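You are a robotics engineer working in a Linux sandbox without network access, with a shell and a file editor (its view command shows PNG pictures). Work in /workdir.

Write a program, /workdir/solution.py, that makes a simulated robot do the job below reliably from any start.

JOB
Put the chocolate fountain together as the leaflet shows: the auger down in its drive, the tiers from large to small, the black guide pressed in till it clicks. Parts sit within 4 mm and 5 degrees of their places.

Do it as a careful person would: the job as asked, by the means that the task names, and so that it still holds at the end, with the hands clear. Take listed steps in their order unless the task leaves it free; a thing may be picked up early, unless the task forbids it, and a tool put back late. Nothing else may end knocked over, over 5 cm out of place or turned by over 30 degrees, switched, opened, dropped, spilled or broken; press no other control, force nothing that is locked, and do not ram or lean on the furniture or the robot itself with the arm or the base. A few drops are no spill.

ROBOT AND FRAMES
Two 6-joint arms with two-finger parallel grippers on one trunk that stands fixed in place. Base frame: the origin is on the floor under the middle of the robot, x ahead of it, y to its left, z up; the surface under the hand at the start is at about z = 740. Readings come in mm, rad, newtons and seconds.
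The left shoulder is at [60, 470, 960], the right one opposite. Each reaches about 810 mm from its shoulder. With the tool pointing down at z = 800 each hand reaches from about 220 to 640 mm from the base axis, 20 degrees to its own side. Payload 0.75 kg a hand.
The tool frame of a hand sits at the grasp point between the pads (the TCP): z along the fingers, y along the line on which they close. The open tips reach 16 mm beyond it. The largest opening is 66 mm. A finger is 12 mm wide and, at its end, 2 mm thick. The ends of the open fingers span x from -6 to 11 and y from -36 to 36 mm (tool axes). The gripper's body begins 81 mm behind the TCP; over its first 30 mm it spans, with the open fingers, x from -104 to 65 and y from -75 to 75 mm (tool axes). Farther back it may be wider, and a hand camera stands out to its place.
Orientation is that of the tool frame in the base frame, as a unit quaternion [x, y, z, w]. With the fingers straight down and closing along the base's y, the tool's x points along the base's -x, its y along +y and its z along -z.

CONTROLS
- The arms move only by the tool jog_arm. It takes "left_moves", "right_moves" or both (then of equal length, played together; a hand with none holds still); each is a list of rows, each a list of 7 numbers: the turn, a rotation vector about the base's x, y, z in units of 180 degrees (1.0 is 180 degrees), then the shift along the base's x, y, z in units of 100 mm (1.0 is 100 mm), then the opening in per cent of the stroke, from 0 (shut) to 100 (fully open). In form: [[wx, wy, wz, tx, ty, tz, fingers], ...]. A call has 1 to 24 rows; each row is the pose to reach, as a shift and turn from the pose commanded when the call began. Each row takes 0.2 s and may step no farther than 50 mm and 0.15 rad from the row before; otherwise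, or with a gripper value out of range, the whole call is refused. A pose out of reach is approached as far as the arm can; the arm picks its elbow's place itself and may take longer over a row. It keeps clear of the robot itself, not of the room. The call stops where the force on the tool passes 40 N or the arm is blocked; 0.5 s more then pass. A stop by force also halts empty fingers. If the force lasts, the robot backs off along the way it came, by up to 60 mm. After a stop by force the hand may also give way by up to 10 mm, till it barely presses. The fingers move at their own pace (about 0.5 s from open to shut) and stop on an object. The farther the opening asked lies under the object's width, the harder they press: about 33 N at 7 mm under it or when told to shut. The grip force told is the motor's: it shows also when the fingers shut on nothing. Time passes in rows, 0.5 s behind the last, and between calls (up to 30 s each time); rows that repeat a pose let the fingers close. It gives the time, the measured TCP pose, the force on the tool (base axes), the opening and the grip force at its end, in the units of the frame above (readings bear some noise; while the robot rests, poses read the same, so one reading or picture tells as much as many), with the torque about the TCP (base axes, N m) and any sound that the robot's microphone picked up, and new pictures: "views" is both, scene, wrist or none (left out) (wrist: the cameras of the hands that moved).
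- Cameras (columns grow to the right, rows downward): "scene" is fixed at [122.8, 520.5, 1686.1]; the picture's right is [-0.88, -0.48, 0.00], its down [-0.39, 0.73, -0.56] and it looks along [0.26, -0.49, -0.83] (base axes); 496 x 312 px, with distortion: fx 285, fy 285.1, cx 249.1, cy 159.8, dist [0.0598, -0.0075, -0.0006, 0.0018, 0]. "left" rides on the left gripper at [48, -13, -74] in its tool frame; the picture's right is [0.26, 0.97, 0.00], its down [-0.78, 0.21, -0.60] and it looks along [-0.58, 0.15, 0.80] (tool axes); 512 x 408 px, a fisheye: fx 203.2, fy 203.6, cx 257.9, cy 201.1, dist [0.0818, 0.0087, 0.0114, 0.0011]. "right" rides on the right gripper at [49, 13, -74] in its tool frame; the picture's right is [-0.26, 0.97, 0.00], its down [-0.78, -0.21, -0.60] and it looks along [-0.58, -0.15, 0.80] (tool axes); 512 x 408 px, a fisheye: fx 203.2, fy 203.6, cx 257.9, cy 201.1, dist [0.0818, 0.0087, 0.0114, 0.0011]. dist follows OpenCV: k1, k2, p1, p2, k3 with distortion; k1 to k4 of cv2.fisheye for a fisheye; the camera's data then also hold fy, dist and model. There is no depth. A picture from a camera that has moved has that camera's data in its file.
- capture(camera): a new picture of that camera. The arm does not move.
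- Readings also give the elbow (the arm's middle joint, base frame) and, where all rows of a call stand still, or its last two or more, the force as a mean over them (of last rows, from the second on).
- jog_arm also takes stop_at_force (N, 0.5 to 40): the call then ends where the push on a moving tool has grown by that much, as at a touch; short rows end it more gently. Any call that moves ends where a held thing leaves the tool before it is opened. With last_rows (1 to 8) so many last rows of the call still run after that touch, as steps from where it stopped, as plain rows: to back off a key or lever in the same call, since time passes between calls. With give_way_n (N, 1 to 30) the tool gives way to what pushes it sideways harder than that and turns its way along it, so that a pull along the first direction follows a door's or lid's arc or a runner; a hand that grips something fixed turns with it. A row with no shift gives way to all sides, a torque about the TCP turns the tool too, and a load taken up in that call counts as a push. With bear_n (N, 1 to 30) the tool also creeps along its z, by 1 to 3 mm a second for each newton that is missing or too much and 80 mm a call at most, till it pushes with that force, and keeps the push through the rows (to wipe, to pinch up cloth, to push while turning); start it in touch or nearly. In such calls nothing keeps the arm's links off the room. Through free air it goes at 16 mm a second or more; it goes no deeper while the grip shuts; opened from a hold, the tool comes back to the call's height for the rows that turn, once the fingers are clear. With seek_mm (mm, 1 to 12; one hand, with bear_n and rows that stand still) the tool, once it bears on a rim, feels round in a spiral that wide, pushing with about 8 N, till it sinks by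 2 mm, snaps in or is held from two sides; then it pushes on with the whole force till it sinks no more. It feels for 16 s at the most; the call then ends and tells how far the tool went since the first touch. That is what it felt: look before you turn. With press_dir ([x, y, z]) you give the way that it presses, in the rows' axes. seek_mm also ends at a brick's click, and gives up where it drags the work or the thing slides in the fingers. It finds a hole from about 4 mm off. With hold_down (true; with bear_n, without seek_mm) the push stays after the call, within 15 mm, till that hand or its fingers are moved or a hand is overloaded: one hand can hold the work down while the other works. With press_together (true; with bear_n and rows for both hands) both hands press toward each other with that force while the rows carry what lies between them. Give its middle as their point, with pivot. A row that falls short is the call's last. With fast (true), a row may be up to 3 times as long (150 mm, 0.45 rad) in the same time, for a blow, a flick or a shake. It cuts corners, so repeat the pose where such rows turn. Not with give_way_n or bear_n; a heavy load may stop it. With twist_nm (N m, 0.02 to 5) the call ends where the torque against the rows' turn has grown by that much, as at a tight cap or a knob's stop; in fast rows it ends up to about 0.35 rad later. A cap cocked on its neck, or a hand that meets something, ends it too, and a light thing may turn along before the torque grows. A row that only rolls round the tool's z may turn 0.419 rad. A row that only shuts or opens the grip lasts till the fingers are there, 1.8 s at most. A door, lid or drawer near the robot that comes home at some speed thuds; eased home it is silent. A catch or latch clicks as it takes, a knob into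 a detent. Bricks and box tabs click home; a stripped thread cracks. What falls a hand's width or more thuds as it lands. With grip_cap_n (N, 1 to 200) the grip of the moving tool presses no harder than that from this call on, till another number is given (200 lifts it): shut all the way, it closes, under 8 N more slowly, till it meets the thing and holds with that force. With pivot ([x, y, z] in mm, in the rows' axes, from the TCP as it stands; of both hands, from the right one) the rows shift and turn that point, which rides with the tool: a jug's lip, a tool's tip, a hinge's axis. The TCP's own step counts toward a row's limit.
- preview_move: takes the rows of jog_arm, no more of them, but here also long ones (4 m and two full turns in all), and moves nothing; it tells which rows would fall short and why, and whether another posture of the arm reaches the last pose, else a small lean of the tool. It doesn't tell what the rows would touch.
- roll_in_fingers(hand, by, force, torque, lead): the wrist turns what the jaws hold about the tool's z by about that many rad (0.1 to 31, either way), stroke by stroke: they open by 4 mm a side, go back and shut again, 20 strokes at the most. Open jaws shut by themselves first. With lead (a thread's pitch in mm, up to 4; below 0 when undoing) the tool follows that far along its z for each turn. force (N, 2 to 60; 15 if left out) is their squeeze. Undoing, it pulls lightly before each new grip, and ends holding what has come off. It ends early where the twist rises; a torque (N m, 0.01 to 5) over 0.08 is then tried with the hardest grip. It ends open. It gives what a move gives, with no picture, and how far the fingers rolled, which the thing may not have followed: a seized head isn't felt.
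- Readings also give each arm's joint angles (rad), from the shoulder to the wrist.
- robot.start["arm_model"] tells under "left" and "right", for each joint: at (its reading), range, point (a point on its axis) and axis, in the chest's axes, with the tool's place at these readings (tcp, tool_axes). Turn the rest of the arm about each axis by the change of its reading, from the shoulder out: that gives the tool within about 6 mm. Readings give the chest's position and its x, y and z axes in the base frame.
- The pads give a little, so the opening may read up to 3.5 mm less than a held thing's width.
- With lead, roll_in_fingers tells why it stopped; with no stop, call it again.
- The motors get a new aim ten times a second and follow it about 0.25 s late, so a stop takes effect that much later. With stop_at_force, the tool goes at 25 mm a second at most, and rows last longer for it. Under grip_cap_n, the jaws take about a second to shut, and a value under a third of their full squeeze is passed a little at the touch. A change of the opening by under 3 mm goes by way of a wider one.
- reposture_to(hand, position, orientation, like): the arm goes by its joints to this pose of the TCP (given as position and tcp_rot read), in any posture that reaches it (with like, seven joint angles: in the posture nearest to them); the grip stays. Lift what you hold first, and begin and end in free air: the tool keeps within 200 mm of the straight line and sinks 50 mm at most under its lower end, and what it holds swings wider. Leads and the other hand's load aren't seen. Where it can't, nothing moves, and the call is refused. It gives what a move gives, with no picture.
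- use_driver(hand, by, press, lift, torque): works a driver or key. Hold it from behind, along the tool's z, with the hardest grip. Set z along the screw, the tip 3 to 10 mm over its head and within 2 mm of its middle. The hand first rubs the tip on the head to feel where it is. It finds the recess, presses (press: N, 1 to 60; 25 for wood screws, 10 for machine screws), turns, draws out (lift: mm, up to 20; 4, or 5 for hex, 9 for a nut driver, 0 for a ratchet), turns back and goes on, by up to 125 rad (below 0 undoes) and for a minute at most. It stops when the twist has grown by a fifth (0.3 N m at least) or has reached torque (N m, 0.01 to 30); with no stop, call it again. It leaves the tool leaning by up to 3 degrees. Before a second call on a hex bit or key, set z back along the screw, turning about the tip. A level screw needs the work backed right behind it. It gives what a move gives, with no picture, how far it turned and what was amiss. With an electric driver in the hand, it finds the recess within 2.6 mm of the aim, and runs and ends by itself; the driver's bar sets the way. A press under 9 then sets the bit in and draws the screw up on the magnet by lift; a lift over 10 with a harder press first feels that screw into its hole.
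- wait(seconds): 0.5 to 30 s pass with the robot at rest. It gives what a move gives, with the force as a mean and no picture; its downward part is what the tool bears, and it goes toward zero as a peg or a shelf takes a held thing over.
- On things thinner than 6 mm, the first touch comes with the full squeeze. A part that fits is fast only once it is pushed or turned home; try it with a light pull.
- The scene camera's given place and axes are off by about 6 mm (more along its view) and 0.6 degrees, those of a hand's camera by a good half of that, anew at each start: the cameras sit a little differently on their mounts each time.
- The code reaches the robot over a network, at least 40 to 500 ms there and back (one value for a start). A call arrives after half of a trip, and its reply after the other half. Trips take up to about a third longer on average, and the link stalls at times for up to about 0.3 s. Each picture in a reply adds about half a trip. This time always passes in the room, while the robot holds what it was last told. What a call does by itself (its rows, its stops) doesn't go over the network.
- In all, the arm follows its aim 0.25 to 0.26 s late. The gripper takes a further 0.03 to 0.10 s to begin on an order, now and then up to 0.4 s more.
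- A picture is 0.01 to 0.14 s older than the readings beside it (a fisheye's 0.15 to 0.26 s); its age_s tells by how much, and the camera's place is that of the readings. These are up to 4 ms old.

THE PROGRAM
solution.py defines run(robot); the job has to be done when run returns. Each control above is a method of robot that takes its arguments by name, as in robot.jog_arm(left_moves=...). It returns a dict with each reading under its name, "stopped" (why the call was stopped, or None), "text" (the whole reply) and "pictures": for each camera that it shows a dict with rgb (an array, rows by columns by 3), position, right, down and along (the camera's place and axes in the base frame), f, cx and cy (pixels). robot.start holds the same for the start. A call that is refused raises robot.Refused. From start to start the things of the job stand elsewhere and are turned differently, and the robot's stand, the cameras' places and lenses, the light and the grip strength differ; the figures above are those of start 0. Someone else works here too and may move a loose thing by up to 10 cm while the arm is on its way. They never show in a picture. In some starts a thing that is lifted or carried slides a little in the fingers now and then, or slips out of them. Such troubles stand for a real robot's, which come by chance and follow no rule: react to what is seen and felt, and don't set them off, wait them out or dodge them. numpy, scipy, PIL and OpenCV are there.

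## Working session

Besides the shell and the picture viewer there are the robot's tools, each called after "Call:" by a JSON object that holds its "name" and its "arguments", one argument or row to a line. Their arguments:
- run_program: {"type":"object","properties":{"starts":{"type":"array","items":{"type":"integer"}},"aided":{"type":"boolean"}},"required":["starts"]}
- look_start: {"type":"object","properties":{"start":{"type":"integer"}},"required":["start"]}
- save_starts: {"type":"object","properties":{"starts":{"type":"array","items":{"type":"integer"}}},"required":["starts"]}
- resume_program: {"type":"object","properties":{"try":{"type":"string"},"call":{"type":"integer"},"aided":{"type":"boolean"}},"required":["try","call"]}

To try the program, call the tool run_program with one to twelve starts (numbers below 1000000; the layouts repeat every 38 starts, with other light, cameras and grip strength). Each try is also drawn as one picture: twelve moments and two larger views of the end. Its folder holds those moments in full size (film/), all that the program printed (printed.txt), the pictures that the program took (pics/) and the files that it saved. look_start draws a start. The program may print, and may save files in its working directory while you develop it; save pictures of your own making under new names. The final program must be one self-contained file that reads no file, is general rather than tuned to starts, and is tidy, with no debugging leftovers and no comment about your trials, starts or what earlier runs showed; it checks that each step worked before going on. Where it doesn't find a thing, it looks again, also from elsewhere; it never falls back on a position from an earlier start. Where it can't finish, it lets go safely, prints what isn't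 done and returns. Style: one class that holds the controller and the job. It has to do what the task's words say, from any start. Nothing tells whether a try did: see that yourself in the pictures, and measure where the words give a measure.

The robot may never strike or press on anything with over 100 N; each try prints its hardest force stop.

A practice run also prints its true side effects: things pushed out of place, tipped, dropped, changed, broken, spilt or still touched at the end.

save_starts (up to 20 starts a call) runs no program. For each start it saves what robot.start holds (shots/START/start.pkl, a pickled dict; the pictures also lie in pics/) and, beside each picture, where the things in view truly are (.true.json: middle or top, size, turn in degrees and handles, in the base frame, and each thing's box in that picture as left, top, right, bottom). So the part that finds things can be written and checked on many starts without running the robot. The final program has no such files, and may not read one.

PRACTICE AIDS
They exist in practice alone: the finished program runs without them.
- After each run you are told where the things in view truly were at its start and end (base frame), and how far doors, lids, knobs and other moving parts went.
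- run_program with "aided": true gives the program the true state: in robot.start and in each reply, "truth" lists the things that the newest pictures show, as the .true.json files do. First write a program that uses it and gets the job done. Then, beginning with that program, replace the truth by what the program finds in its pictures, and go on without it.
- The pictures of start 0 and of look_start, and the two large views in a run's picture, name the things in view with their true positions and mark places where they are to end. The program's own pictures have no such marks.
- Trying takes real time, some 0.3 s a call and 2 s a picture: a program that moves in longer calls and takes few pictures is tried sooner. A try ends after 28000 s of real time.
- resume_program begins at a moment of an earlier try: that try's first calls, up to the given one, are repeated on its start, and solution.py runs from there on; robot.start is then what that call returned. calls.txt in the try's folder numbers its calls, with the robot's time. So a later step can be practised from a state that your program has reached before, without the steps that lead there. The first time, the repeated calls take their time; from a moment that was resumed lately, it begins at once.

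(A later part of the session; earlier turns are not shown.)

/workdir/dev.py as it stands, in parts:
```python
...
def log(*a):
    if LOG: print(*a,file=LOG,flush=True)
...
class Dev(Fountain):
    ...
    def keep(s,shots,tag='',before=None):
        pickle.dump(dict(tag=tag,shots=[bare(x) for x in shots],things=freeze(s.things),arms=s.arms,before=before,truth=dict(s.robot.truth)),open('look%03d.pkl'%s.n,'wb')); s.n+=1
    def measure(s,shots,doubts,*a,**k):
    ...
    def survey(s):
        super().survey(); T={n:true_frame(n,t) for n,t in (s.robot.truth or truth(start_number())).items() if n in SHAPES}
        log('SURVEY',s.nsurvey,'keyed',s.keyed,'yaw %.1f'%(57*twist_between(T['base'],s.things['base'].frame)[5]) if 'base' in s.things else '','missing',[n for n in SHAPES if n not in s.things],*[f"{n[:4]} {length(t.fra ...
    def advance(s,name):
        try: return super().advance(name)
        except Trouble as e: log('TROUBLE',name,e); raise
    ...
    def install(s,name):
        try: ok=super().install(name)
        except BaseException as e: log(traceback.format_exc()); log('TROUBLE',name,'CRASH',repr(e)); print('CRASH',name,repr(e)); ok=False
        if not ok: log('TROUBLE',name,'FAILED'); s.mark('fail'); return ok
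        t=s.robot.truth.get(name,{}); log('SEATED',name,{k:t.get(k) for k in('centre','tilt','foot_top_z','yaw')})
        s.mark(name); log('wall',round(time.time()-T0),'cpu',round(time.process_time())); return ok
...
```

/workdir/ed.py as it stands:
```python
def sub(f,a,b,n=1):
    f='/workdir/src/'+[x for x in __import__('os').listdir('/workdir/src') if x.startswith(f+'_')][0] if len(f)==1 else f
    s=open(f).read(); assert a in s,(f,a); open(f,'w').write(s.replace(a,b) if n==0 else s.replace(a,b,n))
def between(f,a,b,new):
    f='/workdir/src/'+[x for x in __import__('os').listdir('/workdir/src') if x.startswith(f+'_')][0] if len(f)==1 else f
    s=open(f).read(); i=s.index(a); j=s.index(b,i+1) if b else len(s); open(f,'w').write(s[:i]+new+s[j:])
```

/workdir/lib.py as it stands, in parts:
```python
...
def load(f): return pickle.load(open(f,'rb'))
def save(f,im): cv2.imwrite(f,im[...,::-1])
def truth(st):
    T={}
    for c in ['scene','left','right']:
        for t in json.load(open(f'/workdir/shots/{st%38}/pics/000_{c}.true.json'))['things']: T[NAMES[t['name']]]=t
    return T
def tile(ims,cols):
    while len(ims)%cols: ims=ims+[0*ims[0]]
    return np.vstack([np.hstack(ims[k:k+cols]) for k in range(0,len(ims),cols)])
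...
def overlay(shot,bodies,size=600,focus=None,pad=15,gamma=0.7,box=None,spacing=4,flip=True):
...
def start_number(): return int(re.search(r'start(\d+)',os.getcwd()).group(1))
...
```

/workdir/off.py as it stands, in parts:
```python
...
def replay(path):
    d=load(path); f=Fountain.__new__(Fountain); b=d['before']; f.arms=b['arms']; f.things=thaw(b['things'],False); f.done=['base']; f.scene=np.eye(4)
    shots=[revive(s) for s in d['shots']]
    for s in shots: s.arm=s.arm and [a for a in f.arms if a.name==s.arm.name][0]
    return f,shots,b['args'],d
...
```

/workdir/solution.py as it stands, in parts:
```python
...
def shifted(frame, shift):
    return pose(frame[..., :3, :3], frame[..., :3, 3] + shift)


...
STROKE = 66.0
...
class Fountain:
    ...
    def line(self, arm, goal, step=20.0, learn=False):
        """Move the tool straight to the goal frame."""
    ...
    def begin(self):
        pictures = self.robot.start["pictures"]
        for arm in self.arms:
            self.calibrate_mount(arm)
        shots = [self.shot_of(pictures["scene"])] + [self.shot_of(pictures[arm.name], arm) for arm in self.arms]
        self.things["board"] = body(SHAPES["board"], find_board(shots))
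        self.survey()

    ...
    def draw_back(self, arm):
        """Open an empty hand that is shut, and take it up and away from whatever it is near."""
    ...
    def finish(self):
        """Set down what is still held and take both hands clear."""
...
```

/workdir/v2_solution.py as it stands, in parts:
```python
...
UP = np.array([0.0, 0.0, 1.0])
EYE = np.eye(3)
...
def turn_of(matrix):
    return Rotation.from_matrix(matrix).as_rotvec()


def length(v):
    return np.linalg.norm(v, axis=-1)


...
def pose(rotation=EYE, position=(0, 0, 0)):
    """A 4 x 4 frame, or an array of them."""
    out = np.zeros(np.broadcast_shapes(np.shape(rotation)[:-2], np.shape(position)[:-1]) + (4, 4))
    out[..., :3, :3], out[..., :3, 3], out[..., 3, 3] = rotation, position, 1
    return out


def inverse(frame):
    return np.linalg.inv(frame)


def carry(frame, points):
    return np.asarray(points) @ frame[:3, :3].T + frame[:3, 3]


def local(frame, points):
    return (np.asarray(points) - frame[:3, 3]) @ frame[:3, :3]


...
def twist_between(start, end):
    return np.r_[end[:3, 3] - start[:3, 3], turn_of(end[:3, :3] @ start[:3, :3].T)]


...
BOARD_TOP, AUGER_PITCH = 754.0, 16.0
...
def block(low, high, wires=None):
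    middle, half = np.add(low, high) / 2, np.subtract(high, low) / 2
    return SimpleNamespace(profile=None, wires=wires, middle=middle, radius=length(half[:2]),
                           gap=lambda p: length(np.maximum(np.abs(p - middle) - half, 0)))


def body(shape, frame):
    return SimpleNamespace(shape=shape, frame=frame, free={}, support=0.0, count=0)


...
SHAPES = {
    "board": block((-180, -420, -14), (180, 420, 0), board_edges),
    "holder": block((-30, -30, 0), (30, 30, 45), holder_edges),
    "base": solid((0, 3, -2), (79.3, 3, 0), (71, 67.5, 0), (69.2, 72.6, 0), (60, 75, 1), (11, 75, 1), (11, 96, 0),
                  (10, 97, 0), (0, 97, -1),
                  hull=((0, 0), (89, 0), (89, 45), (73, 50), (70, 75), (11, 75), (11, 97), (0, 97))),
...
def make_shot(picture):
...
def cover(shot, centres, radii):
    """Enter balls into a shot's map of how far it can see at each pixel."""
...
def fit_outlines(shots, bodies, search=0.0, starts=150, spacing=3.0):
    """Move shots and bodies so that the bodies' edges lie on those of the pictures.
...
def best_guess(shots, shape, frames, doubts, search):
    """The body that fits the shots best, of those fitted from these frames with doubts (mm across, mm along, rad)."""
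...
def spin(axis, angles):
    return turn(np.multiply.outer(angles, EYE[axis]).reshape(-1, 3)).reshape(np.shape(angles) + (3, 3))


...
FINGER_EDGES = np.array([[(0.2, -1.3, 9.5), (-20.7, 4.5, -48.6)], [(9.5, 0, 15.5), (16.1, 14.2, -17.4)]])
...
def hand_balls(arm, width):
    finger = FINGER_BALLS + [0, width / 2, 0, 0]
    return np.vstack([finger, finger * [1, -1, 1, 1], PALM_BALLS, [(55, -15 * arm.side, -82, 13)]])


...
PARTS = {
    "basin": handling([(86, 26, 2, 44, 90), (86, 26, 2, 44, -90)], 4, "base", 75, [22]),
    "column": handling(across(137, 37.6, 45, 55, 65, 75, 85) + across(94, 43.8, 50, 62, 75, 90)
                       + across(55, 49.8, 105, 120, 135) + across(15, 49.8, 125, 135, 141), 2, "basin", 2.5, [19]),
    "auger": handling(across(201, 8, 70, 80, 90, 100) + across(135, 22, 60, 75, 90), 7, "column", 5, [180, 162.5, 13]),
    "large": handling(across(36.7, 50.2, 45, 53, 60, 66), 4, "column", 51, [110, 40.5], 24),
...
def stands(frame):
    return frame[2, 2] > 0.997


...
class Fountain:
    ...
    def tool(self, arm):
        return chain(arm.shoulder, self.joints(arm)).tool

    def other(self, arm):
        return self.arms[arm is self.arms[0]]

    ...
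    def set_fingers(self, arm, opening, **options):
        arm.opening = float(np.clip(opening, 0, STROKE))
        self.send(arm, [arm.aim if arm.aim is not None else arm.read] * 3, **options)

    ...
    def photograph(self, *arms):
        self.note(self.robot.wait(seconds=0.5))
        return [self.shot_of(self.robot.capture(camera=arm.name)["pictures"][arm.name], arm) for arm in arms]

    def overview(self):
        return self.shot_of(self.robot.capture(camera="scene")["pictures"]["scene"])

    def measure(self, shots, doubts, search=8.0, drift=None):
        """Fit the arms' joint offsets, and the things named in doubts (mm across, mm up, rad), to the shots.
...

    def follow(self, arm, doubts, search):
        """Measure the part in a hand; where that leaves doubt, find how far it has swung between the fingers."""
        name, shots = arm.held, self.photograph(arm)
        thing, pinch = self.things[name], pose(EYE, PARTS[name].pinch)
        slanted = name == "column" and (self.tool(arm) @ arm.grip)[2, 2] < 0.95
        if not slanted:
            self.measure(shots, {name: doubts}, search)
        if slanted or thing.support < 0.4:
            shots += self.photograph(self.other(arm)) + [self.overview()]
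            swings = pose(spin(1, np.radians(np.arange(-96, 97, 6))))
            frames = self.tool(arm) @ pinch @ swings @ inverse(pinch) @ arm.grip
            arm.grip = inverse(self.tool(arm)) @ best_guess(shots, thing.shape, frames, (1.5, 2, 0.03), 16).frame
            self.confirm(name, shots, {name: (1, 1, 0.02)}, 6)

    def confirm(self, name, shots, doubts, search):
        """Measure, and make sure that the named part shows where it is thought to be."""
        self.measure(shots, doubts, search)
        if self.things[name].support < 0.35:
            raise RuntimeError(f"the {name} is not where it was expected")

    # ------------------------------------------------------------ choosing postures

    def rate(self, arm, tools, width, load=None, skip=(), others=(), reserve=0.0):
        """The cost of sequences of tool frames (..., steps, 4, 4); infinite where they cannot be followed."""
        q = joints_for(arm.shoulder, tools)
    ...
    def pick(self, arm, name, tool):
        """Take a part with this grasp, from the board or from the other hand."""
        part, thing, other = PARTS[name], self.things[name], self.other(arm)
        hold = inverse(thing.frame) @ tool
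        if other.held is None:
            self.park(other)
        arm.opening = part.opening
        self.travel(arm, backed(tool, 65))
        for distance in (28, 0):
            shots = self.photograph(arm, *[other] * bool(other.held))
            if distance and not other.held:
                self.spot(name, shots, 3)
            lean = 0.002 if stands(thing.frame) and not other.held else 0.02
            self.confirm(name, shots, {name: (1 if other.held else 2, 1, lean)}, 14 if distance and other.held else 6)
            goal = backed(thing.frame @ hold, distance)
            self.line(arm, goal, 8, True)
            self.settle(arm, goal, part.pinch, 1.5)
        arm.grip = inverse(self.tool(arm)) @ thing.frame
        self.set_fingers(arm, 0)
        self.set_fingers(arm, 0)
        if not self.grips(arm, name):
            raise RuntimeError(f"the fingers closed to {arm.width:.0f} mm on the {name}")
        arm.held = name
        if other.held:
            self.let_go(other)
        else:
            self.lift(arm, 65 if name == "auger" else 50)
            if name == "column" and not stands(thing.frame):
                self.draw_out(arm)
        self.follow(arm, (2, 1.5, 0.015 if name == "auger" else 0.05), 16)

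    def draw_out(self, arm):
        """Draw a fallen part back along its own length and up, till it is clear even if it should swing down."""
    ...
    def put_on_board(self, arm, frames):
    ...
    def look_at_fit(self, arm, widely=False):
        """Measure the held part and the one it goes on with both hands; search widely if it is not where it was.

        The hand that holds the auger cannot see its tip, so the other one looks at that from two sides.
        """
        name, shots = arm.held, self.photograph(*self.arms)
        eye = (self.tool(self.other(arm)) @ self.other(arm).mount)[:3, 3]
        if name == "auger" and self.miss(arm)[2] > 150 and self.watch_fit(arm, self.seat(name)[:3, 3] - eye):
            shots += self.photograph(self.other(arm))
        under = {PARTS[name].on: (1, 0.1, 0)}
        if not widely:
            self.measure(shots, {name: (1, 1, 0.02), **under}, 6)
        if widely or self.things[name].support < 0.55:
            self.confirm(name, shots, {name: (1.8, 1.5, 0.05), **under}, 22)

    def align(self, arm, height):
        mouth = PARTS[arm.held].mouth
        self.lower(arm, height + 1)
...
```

View /workdir/v/b.png

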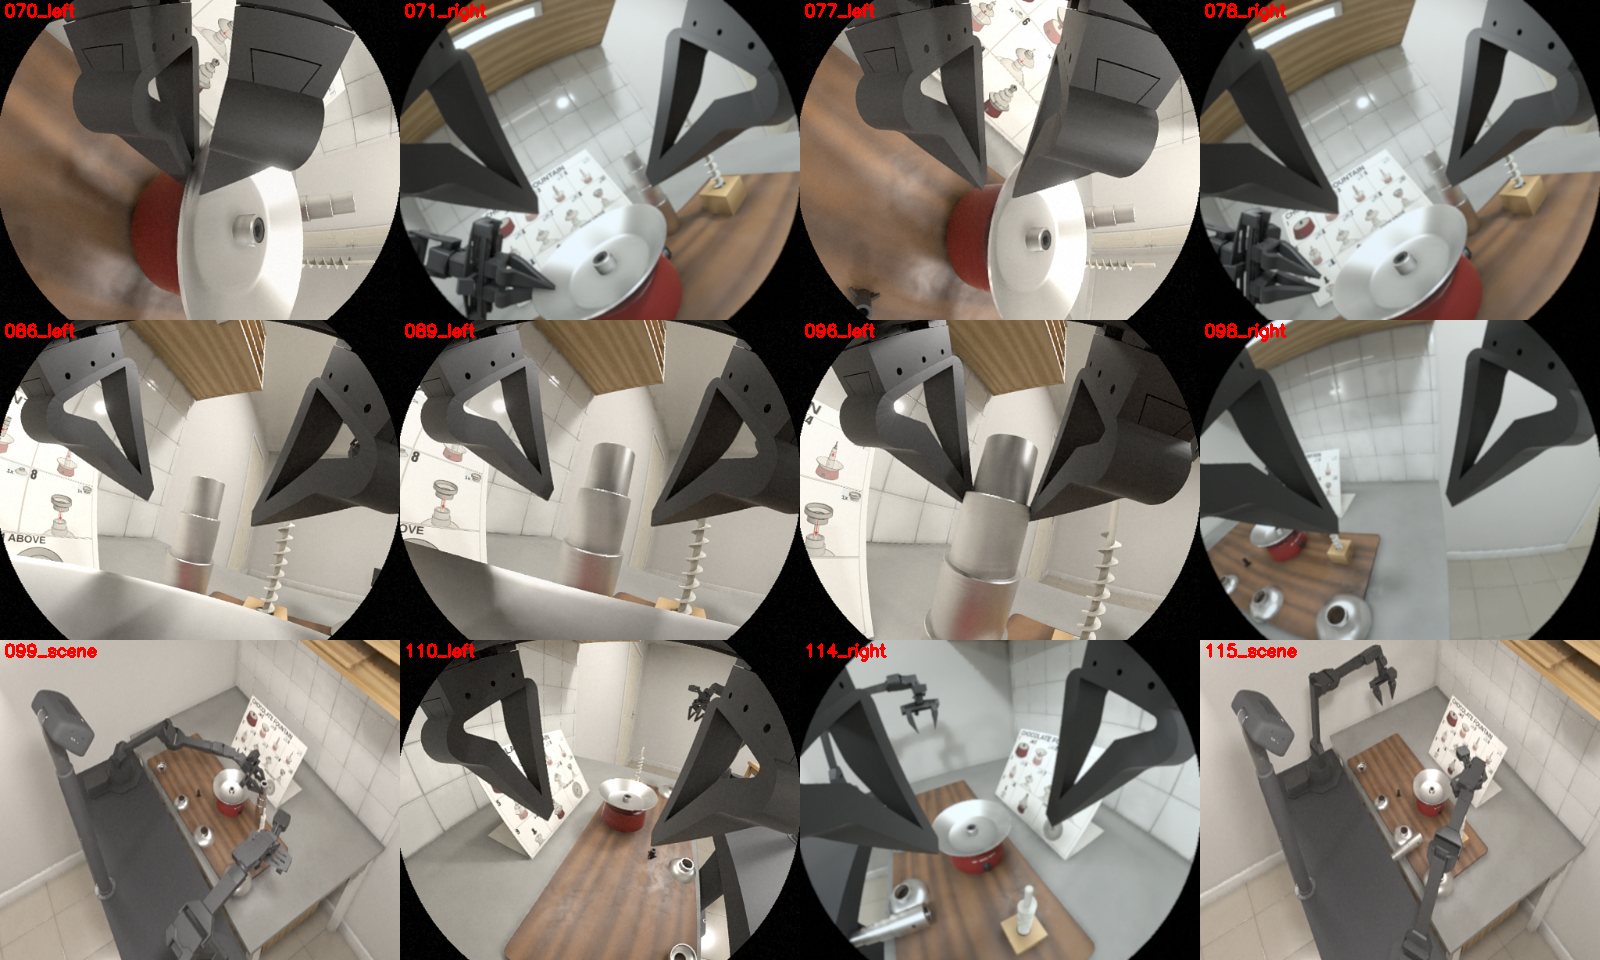

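```bash
cd /workdir && sed -n 30,60p lib.py; cat > e14.py <<'E'
from lib import *
r='runs/035_start335/pics/'
def shot(n):
    d=json.load(open(r+n+'.json')); d['rgb']=cv2.imread(r+n+'.png')[...,::-1].copy(); return make_shot(d)
S=load('shots/31/start.pkl')
tool0=pose(Rotation.from_quat(S['left_tcp_rot']).as_matrix(),S['left_position'])
nominal=inverse(tool0)@make_shot(S['pictures']['left']).frame
s=shot('000_left'); s.frame,s.free=nominal,{"mount": np.diag([3, 3, 3, 0.004, 0.004, 0.004])}
edges=FINGER_EDGES+[0,33,0]
fg=body(block((0,0,0),(0,0,0),lambda eye: np.vstack([edges,edges*[1,-1,1]])),pose()); fit_outlines([s],[fg],22,200); mount=s.frame; print(fg.support,twist_between(nominal,mount))
ims=[]
for n,back in (('089_left',28),('096_left',0)):
    s=shot(n); tool=s.frame@inverse(nominal); print(n,'tool',tool[:3,3],'pitch',np.degrees(np.arccos(-tool[2,2])))
    s.frame=mount
    arm=SimpleNamespace(side=1); hb=hand_balls(arm,66 if back else 34); cover(s,hb[:,:3],hb[:,3])
    P=PARTS['column']; pinch=pose(EYE,P.pinch); pitch=np.degrees(np.arccos(-tool[2,2])); k=np.abs(np.array([45,55,65,75,85])-pitch).argmin()
    g0=pose(EYE,[0,0,back])@inverse(P.holds[k]); res=[]
    for dz in range(-36,13,4):
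      for sw in (-12,-6,0,6,12):
        b=best_guess([s],SHAPES['column'],[pinch@pose(spin(1,np.radians(sw)))@inverse(pinch)@g0@pose(EYE,dz*UP)],(1.5,2,.03),10)
        res.append(((b.support-.4)*np.sqrt(b.count),b.support,b.count,b))
    res.sort(key=lambda x:-x[0])
    for x in res[:3]:
        M=inverse(g0)@x[3].frame; print('  %.2f %.2f %d'%x[:3],'pinch in column',local(x[3].frame,P.pinch+[0,0,back]),'turn',np.degrees(turn_of(M[:3,:3])))
    ims.append(overlay(s,[res[0][3]],600,[0],40)); ims.append(overlay(s,[body(SHAPES['column'],g0)],600,[0],40))
save('v/b.png',tile(ims,2))
E
python e14.py
```

```text
    im=cv2.warpAffine((255*(shot.rgb/255.)**gamma).astype(np.uint8),A,(size,size),flags=cv2.INTER_CUBIC)
    for k,uv in enumerate(U):
        for p in uv@A[:,:2].T+A[:,2]: cv2.circle(im,(int(p[0]*16),int(p[1]*16)),17,cols[k%6],-1,cv2.LINE_AA,4)
    return im

def true_frame(name,t):
    if name=='board': return pose(spin(2,np.radians(t['yaw']+90)),t['centre'][:2]+[754])
    F=pose(spin(2,np.radians(t['yaw'])),t['centre'][:2]+[t['foot_top_z'][0]])
    return F@pose(EYE,(0,5,0)) if name=='base' else F
import os,re,copy,time
def start_number(): return int(re.search(r'start(\d+)',os.getcwd()).group(1))
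def freeze(things): return {n:(t.frame.copy(),getattr(t,'seen',t.frame).copy(),t.support,t.count) for n,t in things.items()}
def thaw(d,seen=True):
    out={}
    for n,(f,s,sup,c) in d.items(): out[n]=body(SHAPES[n],s if seen else f); out[n].support=sup; out[n].count=c
    return out
def bare(shot):
    s=copy.copy(shot); s.arm=shot.arm and SimpleNamespace(**vars(shot.arm)); s.image=None; s.depth=np.minimum(shot.depth,6e4).astype(np.uint16); return s
def revive(s):
    s.image=cv2.GaussianBlur((s.rgb.astype(np.float32)/255)**2.2,(0,0),0.6); s.depth=s.depth.astype(np.float32); return s
0.9328325612403966 [ 0.9  1.9  1.9 -0.  -0.  -0. ]
089_left tool [577.8 -33.6 902.2] pitch 63.87355274565221
  3.11 0.58 315 pinch in column [  0.1   0.1 137.6] turn [-0.1  0.1 -0. ]
  3.09 0.57 315 pinch in column [ -0.2   0.1 137.5] turn [-0.2  0.3 -0. ]
  3.06 0.57 313 pinch in column [ -0.2   0.1 137.5] turn [-0.1  0.2 -0. ]
096_left tool [588.2 -57.1 936.7] pitch 63.989088598729985
  6.20 0.77 285 pinch in column [ -1.4  -0.3 156.3] turn [ 0.8 -0.1 -0. ]
  6.17 0.77 284 pinch in column [ -1.4  -0.3 156.2] turn [ 0.8 -0.1 -0. ]
  6.11 0.76 285 pinch in column [ -1.7  -0.4 156.1] turn [ 0.8 -0.2  0. ]
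```

View /workdir/v/b.png

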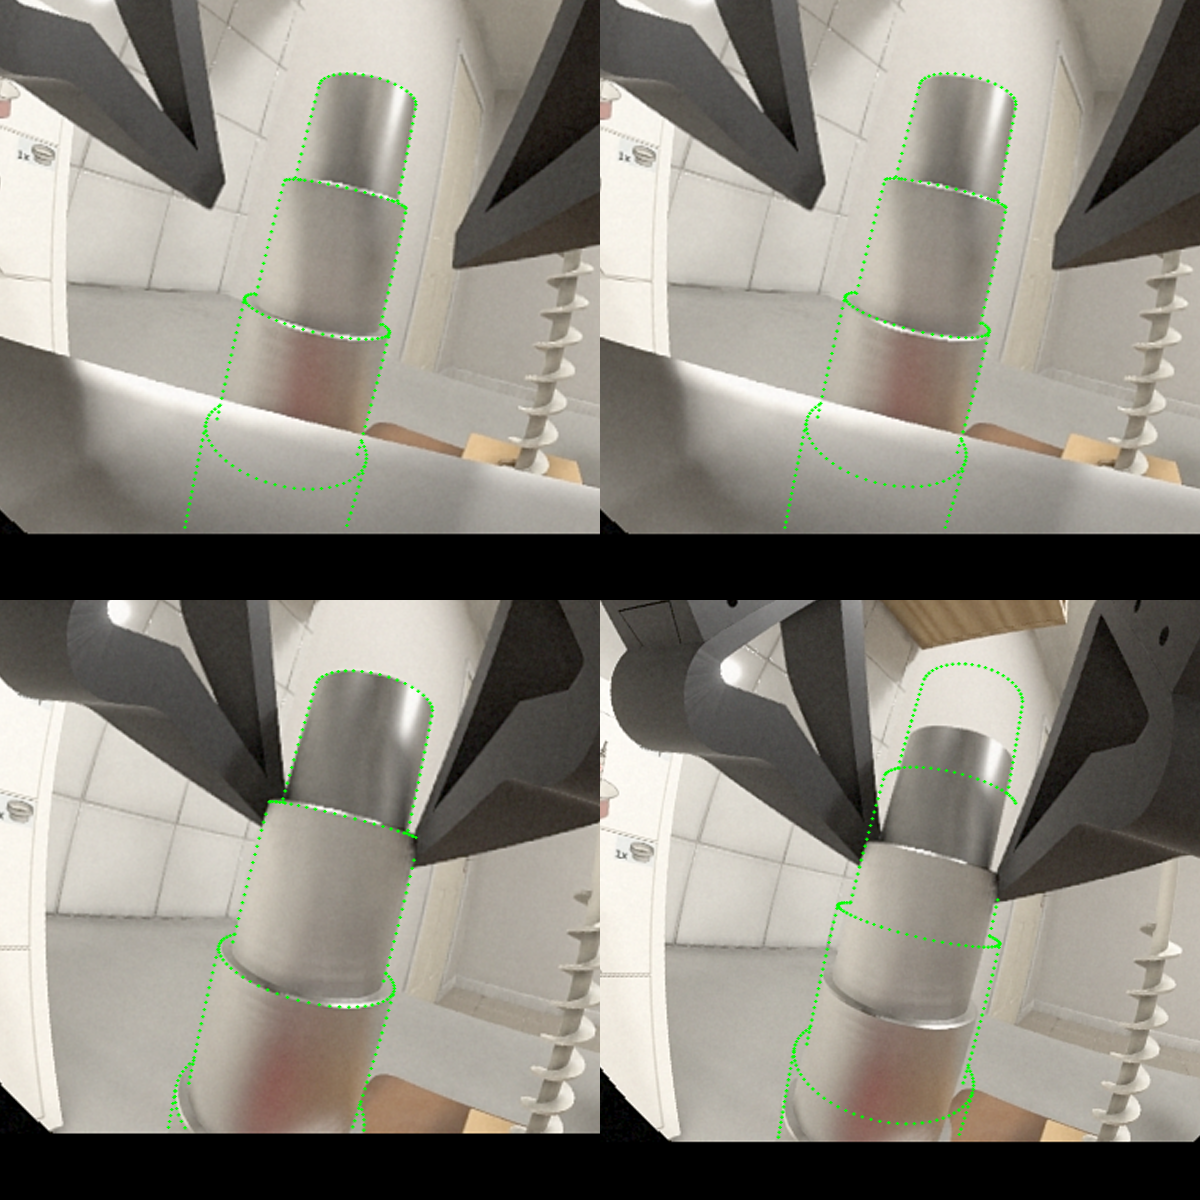

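```bash
cd /workdir; cat > e15.py <<'E'
import glob,re,collections,numpy as np
first=collections.defaultdict(list); atfit=collections.defaultdict(list); big=[]
for f in sorted(glob.glob('runs/02[4-7]*/log.txt')+glob.glob('runs/03[0-2]*/log.txt')):
    state=None;k=0
    for l in open(f):
        m=re.match(r'(pick|fit|pass_on|let_go|recover|thread) ',l)
        if m: state=m.group(1);k=0;continue
        m=re.match(r'\s+look (\d+) (\w+) ([\d.]+)/(\d+) d\[([^\]]*)\]',l)
        if m and state:
            k+=1; d=np.array(m.group(5).split(),float); n=m.group(2)
            if state=='pick' and k==3: first[n].append((float(m.group(3)),d[2]))
            if state=='fit' and k==1: atfit[n].append((float(m.group(3)),d[2]))
            if state in('pick','fit','thread','pass_on') and abs(d[2])>4.5 and not(state=='pick' and k<3): big.append((f[5:-8],state,k,n,m.group(3),d))
for t,D in (('after lift',first),('at fit',atfit)):
    for n,v in D.items():
        v=np.array(v); print(t,n,len(v),'support',np.percentile(v[:,0],[0,5,50]).round(2),'dz',np.percentile(v[:,1],[0,5,50,95,100]).round(1))
for b in big: print(*b)
E
python e15.py | cut -c1-150 | head -70
```

```text
after lift basin 68 support [0.43 0.46 0.54] dz [-7.4 -5.4 -4.  -2.3 -1.1]
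after lift column 68 support [0.23 0.63 0.75] dz [-3.9 -3.2 -0.2  0.9  5. ]
after lift auger 69 support [0.54 0.59 0.69] dz [-3.3 -0.6  0.1  1.2  4.3]
after lift large 83 support [0.57 0.65 0.76] dz [-5.8 -1.8 -1.1  0.2  1. ]
after lift middle 60 support [0.7  0.73 0.78] dz [-3.3 -2.7 -1.3 -0.1  0.2]
after lift small 58 support [0.7  0.71 0.81] dz [-3.9 -3.1 -1.4 -0.2  1.5]
after lift crown 59 support [0.69 0.72 0.8 ] dz [-2.1 -0.6  0.3  0.9  2.2]
after lift guide 60 support [0.48 0.51 0.71] dz [-0.8 -0.5  0.4  1.6  2. ]
at fit basin 66 support [0.46 0.5  0.62] dz [-8.8 -4.7 -0.7  2.   3.3]
at fit column 70 support [0.23 0.26 0.76] dz [-7.1 -4.7 -0.6  3.7  8.4]
at fit auger 77 support [0.28 0.55 0.68] dz [-3.3 -2.1  0.5  4.   6.5]
at fit large 59 support [0.69 0.72 0.78] dz [-7.  -3.6  0.2  2.2  5.1]
at fit middle 58 support [0.69 0.73 0.78] dz [-4.5 -3.8 -0.9  1.   1.4]
at fit small 58 support [0.7  0.72 0.79] dz [-7.9 -5.4 -0.5  2.1  2.5]
at fit crown 58 support [0.7  0.73 0.8 ] dz [-4.3 -3.2  0.1  3.9  6.6]
at fit guide 58 support [0.62 0.65 0.75] dz [-5.6 -3.7 -0.9  0.9  3.5]
024_start1 pick 3 basin 0.46 [-3.5 -1.1 -4.7]
024_start10 pick 3 basin 0.47 [-3.9 -0.6 -5.5]
024_start10 fit 1 basin 0.64 [ 2.5 -3.8 -4.7]
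024_start15 fit 1 small 0.79 [ 1.7 -1.4 -7.7]
024_start38 fit 1 column 0.79 [ 4.8 -3.3 -4.6]
024_start4 pick 3 basin 0.58 [-2.5  1.7 -6.6]
024_start4 fit 1 column 0.77 [ 3.4  2.  -7.1]
024_start6 thread 1 auger 0.65 [ 4.  -0.6 -6.8]
024_start6 fit 1 large 0.76 [ 3.2  2.3 -7. ]
024_start6 fit 1 small 0.75 [-2.1  1.2 -5.3]
024_start8 fit 1 column 0.83 [-0.2 -3.5 -4.8]
026_start16 pass_on 1 auger 0.65 [4.7 4.6 8.4]
026_start16 thread 5 auger 0.57 [  1.8 -11.  -13.7]
026_start17 fit 1 basin 0.71 [ 3.5  0.9 -6.5]
026_start18 fit 1 crown 0.76 [-2.   1.2  6.6]
026_start19 pick 3 basin 0.55 [ 0.8  0.3 -7.4]
026_start19 thread 1 auger 0.66 [-2.9  1.5  6. ]
026_start21 fit 1 column 0.79 [-0.2  2.6  8.4]
026_start21 fit 1 auger 0.64 [-0.6 -0.5  6.5]
026_start21 fit 1 large 0.78 [ 0.9 -1.4  5.1]
026_start22 pick 3 large 0.87 [ 0.5  2.4 -5.8]
026_start23 fit 1 auger 0.64 [ 6.3 -7.3  4.6]
026_start23 fit 1 crown 0.79 [-1.3  1.7  6.4]
026_start25 pick 3 basin 0.46 [-5.6 -0.1 -4.7]
026_start25 fit 1 auger 0.60 [ 1.4 -3.7  5.3]
026_start27 fit 1 auger 0.54 [-2.1  2.1  5.5]
027_start28 fit 1 basin 0.66 [ 2.8 -3.8 -8.8]
027_start31 fit 1 basin 0.61 [-0.8 -4.8 -4.7]
027_start32 fit 1 basin 0.62 [-0.9  0.3 -4.6]
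027_start37 pick 3 basin 0.52 [-3.   0.4 -4.9]
027_start57 pick 3 basin 0.48 [ 0.2  1.4 -5.3]
030_start279 pick 3 basin 0.50 [-0.3  0.6 -4.7]
030_start53 pick 3 basin 0.55 [-2.4 -1.3 -4.8]
030_start53 fit 1 column 0.76 [ 1.6  3.  -7.1]
030_start55 fit 1 small 0.79 [ 1.9 -0.8 -7.9]
030_start56 pick 3 basin 0.56 [ 1.3  2.1 -4.9]
030_start58 fit 1 guide 0.74 [ 0.6  1.1 -5.6]
030_start59 pick 3 basin 0.55 [ 2.5  0.  -4.6]
030_start60 fit 1 small 0.81 [-0.8 -2.5 -6.3]
031_start34 pick 3 basin 0.50 [-1.6  0.3 -6.5]
031_start34 pick 3 column 0.58 [ 2.1 -1.2  5. ]
031_start71 pick 3 basin 0.49 [ 0.4 -0.1 -4.8]
032_start110 pick 3 basin 0.56 [ 0.1 -0.1 -5.3]
032_start148 pick 3 basin 0.51 [-0.8 -0.1 -4.9]
032_start224 pick 3 basin 0.52 [-1.1 -1.3 -4.8]
032_start262 pick 3 basin 0.52 [-2.3  0.2 -4.8]
032_start63 fit 1 column 0.76 [ 2.   0.1 -6.9]
032_start83 pick 3 basin 0.52 [-1.5  0.5 -4.6]
```

```bash
cd /workdir && cat off.py | head -40; cat > e16.py <<'E'
import glob,re,collections,numpy as np
sup=collections.defaultdict(list)
for f in sorted(glob.glob('runs/02[6-7]*/log.txt')+glob.glob('runs/03[0-2]*/log.txt')):
    state=None;k=0
    for l in open(f):
        m=re.match(r'(pick|fit|pass_on|let_go|recover|thread) ',l)
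        if m: state=m.group(1);k=0;continue
        m=re.match(r'\s+look (\d+) (\w+) ([\d.]+)/(\d+) d\[([^\]]*)\]',l)
        if m and state in('fit','thread'): sup[m.group(2)].append((float(m.group(3)),f[5:-8],int(m.group(1)),state))
for n,v in sup.items(): print(n,len(v),np.percentile([x[0] for x in v],[1,5,50]).round(2),sorted(v)[:9] if n=='column' else sorted(v)[:2])
E
python e16.py
```

```text
from dev import *
def offline(st,run='025'):
    d=load(glob.glob(f'/workdir/runs/{run}_start{st}/survey.pkl')[0]); S=load(f'/workdir/shots/{st%38}/start.pkl')
    f=Fountain(SimpleNamespace(start=S)); f.arms=d['arms']; shots=[revive(s) for s in d['shots']]
    for s in shots:
        if not hasattr(s,'arm'): s.arm=None
    f.scene=shots[0].frame; f.things={'board':body(SHAPES['board'],d['board'])}
    return f,shots,{n:true_frame(n,t) for n,t in truth(st).items() if n in SHAPES}
import glob
def replay(path):
    d=load(path); f=Fountain.__new__(Fountain); b=d['before']; f.arms=b['arms']; f.things=thaw(b['things'],False); f.done=['base']; f.scene=np.eye(4)
    shots=[revive(s) for s in d['shots']]
    for s in shots: s.arm=s.arm and [a for a in f.arms if a.name==s.arm.name][0]
    return f,shots,b['args'],d
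def surveyed(path):
    d=load(path); f=Fountain.__new__(Fountain); f.arms=d['arms']; f.things=thaw(d['things'],False); f.done=d['done']; f.scene=d['scene']; f.keyed=False; f.random=np.random.default_rng(0); f.keep_out=()
    for a in f.arms: a.drift=.5
    shots=[revive(s) for s in d['shots']]
    for s in shots: s.arm=s.arm and [a for a in f.arms if a.name==s.arm.name][0]
    return f,shots,d['truth']
basin 174 [0.47 0.51 0.62] [(0.46, '031_start34', 29, 'fit'), (0.47, '031_start45', 61, 'thread')]
column 169 [0.24 0.68 0.76] [(0.18, '031_start7', 53, 'fit'), (0.23, '031_start7', 42, 'fit'), (0.24, '031_start7', 46, 'fit'), (0.24, '031_start7', 50, 'fit'), (0.26, '031_start7', 44, 'fit'), (0.26, '031_start7', 52, 'fit'), (0.29, '031_start7', 48, 'fit'), (0.65, '027_start31', 19, 'thread'), (0.67, '027_start31', 18, 'fit')]
auger 345 [0.32 0.49 0.71] [(0.26, '026_start16', 72, 'thread'), (0.28, '026_start16', 39, 'fit')]
large 200 [0.61 0.65 0.74] [(0.59, '030_start58', 46, 'thread'), (0.61, '026_start18', 46, 'thread')]
middle 189 [0.68 0.7  0.77] [(0.67, '030_start279', 51, 'thread'), (0.68, '027_start29', 53, 'thread')]
small 141 [0.7  0.72 0.77] [(0.7, '026_start18', 59, 'fit'), (0.7, '031_start72', 78, 'thread')]
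crown 141 [0.71 0.73 0.8 ] [(0.7, '026_start27', 65, 'thread'), (0.71, '027_start57', 58, 'fit')]
guide 188 [0.6  0.62 0.74] [(0.58, '027_start29', 75, 'thread'), (0.59, '027_start29', 76, 'thread')]
```

```bash
cd /workdir && cat > e17.py <<'E'
from off import *
import sys
cases=[]
for f in sorted(glob.glob('runs/030*/log.txt')):
    state=None;k=0
    for l in open(f):
        m=re.match(r'(pick|fit|pass_on|let_go|recover|thread) ',l)
        if m: state=m.group(1);k=0;continue
        m=re.match(r'\s+look (\d+) column',l)
        if m and state:
            k+=1
            if (state,k) in(('pick',3),('fit',1)): cases.append((state,f[:-7]+'look%03d.pkl'%int(m.group(1))))
for state,p in [c for c in cases if c[0]==sys.argv[1]][:10]:
    out=[]
    for dz in (0,7,11,15,19,30,40):
        f,shots,(doubts,a,k),d=replay(p); arm=[x for x in f.arms if x.held][0]; true=[x for x in d['arms'] if x.held][0].grip
        arm.grip=arm.grip@pose(EYE,dz*UP); f.measure(shots,doubts,*a,**k)
        out.append('%d:%.2f/%.0f'%(dz,f.things['column'].support,length((arm.grip-true)[:3,3])))
    print(state,p[9:-12],*out,flush=True)
E
(python e17.py pick > /tmp/a1 2>&1 & python e17.py fit > /tmp/a2 2>&1; wait); cat /tmp/a1 /tmp/a2
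```

```text
pick start165 0:0.76/0 7:0.75/1 11:0.42/11 15:0.40/15 19:0.32/18 30:0.35/33 40:0.37/38
pick start203 0:0.80/0 7:0.79/1 11:0.44/11 15:0.42/13 19:0.35/19 30:0.36/32 40:0.39/38
pick start241 0:0.75/0 7:0.74/1 11:0.44/10 15:0.43/13 19:0.40/19 30:0.38/32 40:0.42/38
pick start279 0:0.71/0 7:0.72/1 11:0.38/12 15:0.38/13 19:0.35/17 30:0.37/34 40:0.40/37
pick start53 0:0.84/0 7:0.83/1 11:0.51/12 15:0.51/13 19:0.48/15 30:0.42/33 40:0.59/39
pick start55 0:0.79/0 7:0.80/1 11:0.38/13 15:0.32/21 19:0.34/22 30:0.39/36 40:0.56/41
pick start56 0:0.75/0 7:0.75/0 11:0.45/10 15:0.44/13 19:0.31/22 30:0.31/32 40:0.44/40
pick start58 0:0.77/0 7:0.78/0 11:0.48/8 15:0.46/14 19:0.38/17 30:0.39/33 40:0.40/39
pick start59 0:0.86/0 7:0.86/0 11:0.45/10 15:0.43/13 19:0.40/16 30:0.39/32 40:0.53/40
pick start60 0:0.71/0 7:0.71/1 11:0.37/11 15:0.37/14 19:0.33/19 30:0.48/37 40:0.50/38
fit start165 0:0.75/0 7:0.74/1 11:0.74/1 15:0.44/15 19:0.41/17 30:0.38/32 40:0.38/38
fit start203 0:0.79/0 7:0.79/1 11:0.77/1 15:0.48/12 19:0.44/15 30:0.35/33 40:0.47/36
fit start241 0:0.75/0 7:0.74/1 11:0.62/3 15:0.45/14 19:0.45/15 30:0.36/34 40:0.44/37
fit start279 0:0.75/0 7:0.75/1 11:0.45/12 15:0.45/12 19:0.34/16 30:0.36/33 40:0.44/37
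fit start53 0:0.76/0 7:0.45/10 11:0.39/16 15:0.38/20 19:0.37/25 30:0.50/36 40:0.35/42
fit start55 0:0.81/0 7:0.81/1 11:0.62/4 15:0.42/13 19:0.42/14 30:0.36/31 40:0.40/41
fit start56 0:0.76/0 7:0.76/1 11:0.77/1 15:0.37/17 19:0.38/18 30:0.33/28 40:0.37/39
fit start58 0:0.70/0 7:0.71/1 11:0.70/1 15:0.43/12 19:0.40/15 30:0.32/32 40:0.31/38
fit start59 0:0.81/0 7:0.81/1 11:0.45/10 15:0.45/13 19:0.44/14 30:0.35/28 40:0.41/40
fit start60 0:0.78/0 7:0.76/1 11:0.76/1 15:0.46/13 19:0.43/16 30:0.38/31 40:0.39/44
```

```bash
cd /workdir && cp -r src src_v2b && python - <<'E'
from ed import *
between('g','    def follow(self','    def confirm(self','''    def follow(self, arm, doubts, search):
        """Measure the part in a hand; where that leaves doubt, search for it with all cameras."""
        name, grip, shots = arm.held, arm.grip, self.photograph(arm)
        slanted = name == "column" and (self.tool(arm) @ grip)[2, 2] < 0.95
        if not slanted:
            self.measure(shots, {name: doubts}, search)
        if slanted or self.doubtful(name):
            self.regain(arm, grip, shots + self.photograph(self.other(arm)) + [self.overview()])

    def doubtful(self, name):
        """Whether too few edges of a held part were found; the column's sides fit even where it has slid."""
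        return self.things[name].support < (0.62 if name == "column" else 0.38)

    def regain(self, arm, grip, shots):
        """Find how far the held part has swung or slid between the fingers since it had this grip."""
        name, shape, pinch = arm.held, SHAPES[arm.held], pose(EYE, PARTS[arm.held].pinch)
        swings = pinch @ pose(spin(1, np.radians(np.arange(-96, 97, 6)))) @ inverse(pinch) @ grip
        above = np.clip(shape.height - local(grip, pinch[:3, 3])[2], 0, 48)
        slips = grip @ pose(EYE, -np.arange(-8, above + 4, 4)[:, None] * UP)
        best = best_guess(shots, shape, self.tool(arm) @ np.vstack([swings, slips]), (1.5, 2, 0.03), 16)
        arm.grip = inverse(self.tool(arm)) @ best.frame
        self.confirm(name, shots, {name: (1, 1, 0.02)}, 6)

''')
sub('h','''        name, shots = arm.held, self.photograph(*self.arms)
        eye =''','''        name, grip, shots = arm.held, arm.grip, self.photograph(*self.arms)
        eye =''')
sub('h','''            self.confirm(name, shots, {name: (1.8, 1.5, 0.05), **under}, 22)
''','''            self.confirm(name, shots, {name: (1.8, 1.5, 0.05), **under}, 22)
        if name == "column" and self.doubtful(name):
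            self.regain(arm, grip, shots)
''')
sub('h','''        arm.grip = inverse(self.tool(arm)) @ thing.frame
        self.set_fingers(arm, 0)''','''        origin, arm.grip = thing.frame, inverse(self.tool(arm)) @ thing.frame
        self.set_fingers(arm, 0)''')
sub('h','''not stands(thing.frame):
                self.draw_out(arm)
        self.follow(arm, (2, 1.5, 0.015 if name == "auger" else 0.05), 16)
''','''not stands(origin):
                self.draw_out(arm)
        self.follow(arm, (2, 1.5, 0.015 if name == "auger" else 0.05), 16)
        slid = (local(arm.grip, part.pinch) - carry(hold, part.pinch))[2]
        if name == "column" and slid > 11 and stands(origin) and origin[2, 3] < BOARD_TOP + 10:
            self.put_on_board(arm, [origin])
''')
sub('h','"""Take a part with this grasp, from the board or from the other hand."""','"""Take a part with this grasp, from the board or from the other hand; put it back if it slides far."""')
sub('g','0.62 if name == "column" else 0.38','0.62 if name == "column" else 0.4')
E
python - <<'E'
s=open('/workdir/e17.py').read()
s=s.replace("arm.grip=arm.grip@pose(EYE,dz*UP); f.measure(shots,doubts,*a,**k)","g=arm.grip=arm.grip@pose(EYE,dz*UP); f.measure(shots,doubts,*a,**k)\n        if f.doubtful('column'): f.regain(arm,g,shots)").replace('(0,7,11,15,19,30,40)','(11,19,30,42)').replace('[:10]','[:7]')
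open('/workdir/e17.py','w').write(s)
E
time (python e17.py pick > /tmp/a1 2>&1 & python e17.py fit > /tmp/a2 2>&1; wait); cat /tmp/a1 /tmp/a2
```

```text
pick start165 11:0.76/0 19:0.75/0 30:0.76/0 42:0.75/0
pick start203 11:0.80/0 19:0.80/0 30:0.80/0 42:0.80/0
pick start241 11:0.74/0 19:0.74/0 30:0.74/0 42:0.74/0
pick start279 11:0.70/1 19:0.71/0 30:0.71/1 42:0.72/0
pick start53 11:0.84/0 19:0.84/0 30:0.84/0 42:0.84/0
pick start55 11:0.80/0 19:0.79/0 30:0.79/0 42:0.80/0
pick start56 11:0.75/0 19:0.75/0 30:0.75/0 42:0.75/0
fit start165 11:0.74/1 19:0.76/0 30:0.75/0 42:0.74/0
fit start203 11:0.77/1 19:0.79/0 30:0.79/0 42:0.79/1
fit start241 11:0.62/3 19:0.75/0 30:0.74/0 42:0.74/0
fit start279 11:0.75/0 19:0.75/0 30:0.75/0 42:0.75/0
fit start53 11:0.76/1 19:0.77/1 30:0.77/1 42:0.77/0
fit start55 11:0.62/4 19:0.80/0 30:0.81/0 42:0.80/0
fit start56 11:0.77/1 19:0.77/0 30:0.76/0 42:0.77/0
real	2m45.546s
user	5m28.050s
sys	0m0.275s
```

```bash
cd /workdir; cat > x1.py <<'E'
import sys; sys.path.insert(0,'/workdir')
from dev import *
class Slide(Dev):
    armed=True; skip=False; late=False; cur=None
    def pick(s,arm,name,tool): s.cur=name; return super().pick(arm,name,tool)
    def set_fingers(s,arm,o,**k):
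        if o==0 and s.cur=='column' and s.armed:
            s.armed=False; s.skip=s.late; log('INJECT slide'); s.line(arm,shifted(s.tool(arm),19*UP),5)
        return super().set_fingers(arm,o,**k)
    def follow(s,arm,*a):
        if s.skip: s.skip=False; return
        return super().follow(arm,*a)
    def regain(s,arm,grip,shots):
        super().regain(arm,grip,shots); log('REGAIN',local(arm.grip,PARTS[arm.held].pinch),s.things[arm.held].support)
    def run(s):
        s.begin(); s.install('basin'); s.install('column'); s.finish()
class Drop(Dev):
    def run(s):
        s.begin(); k=start_number()%2
        for name,up in (('guide',20*k),('crown',30+30*k),('auger',0)):
            try:
                s.advance(name); arm=[a for a in s.arms if a.held][0]
                if k or name=='crown': s.line(arm,shifted(s.tool(arm),(up*UP+k*np.array([-50,30*np.sign(60-s.tool(arm)[1,3]),0]))),10)
                arm.held=None; s.set_fingers(arm,arm.width+6); s.set_fingers(arm,STROKE); s.draw_back(arm)
            except RuntimeError as e: log('FAIL',name,e)
        s.survey(); s.finish()
        for n in('guide','crown','auger'): log('LANDED',n,{k:v for k,v in s.robot.truth[n].items() if k in('centre','tilt','yaw','foot_top_z')})
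def run(robot):
    n=start_number()
    f=(Slide if n<404 else Drop)(robot); f.late=n%2==1; f.run()
E
cp x1.py solution.py
```

```text
(no output)
```

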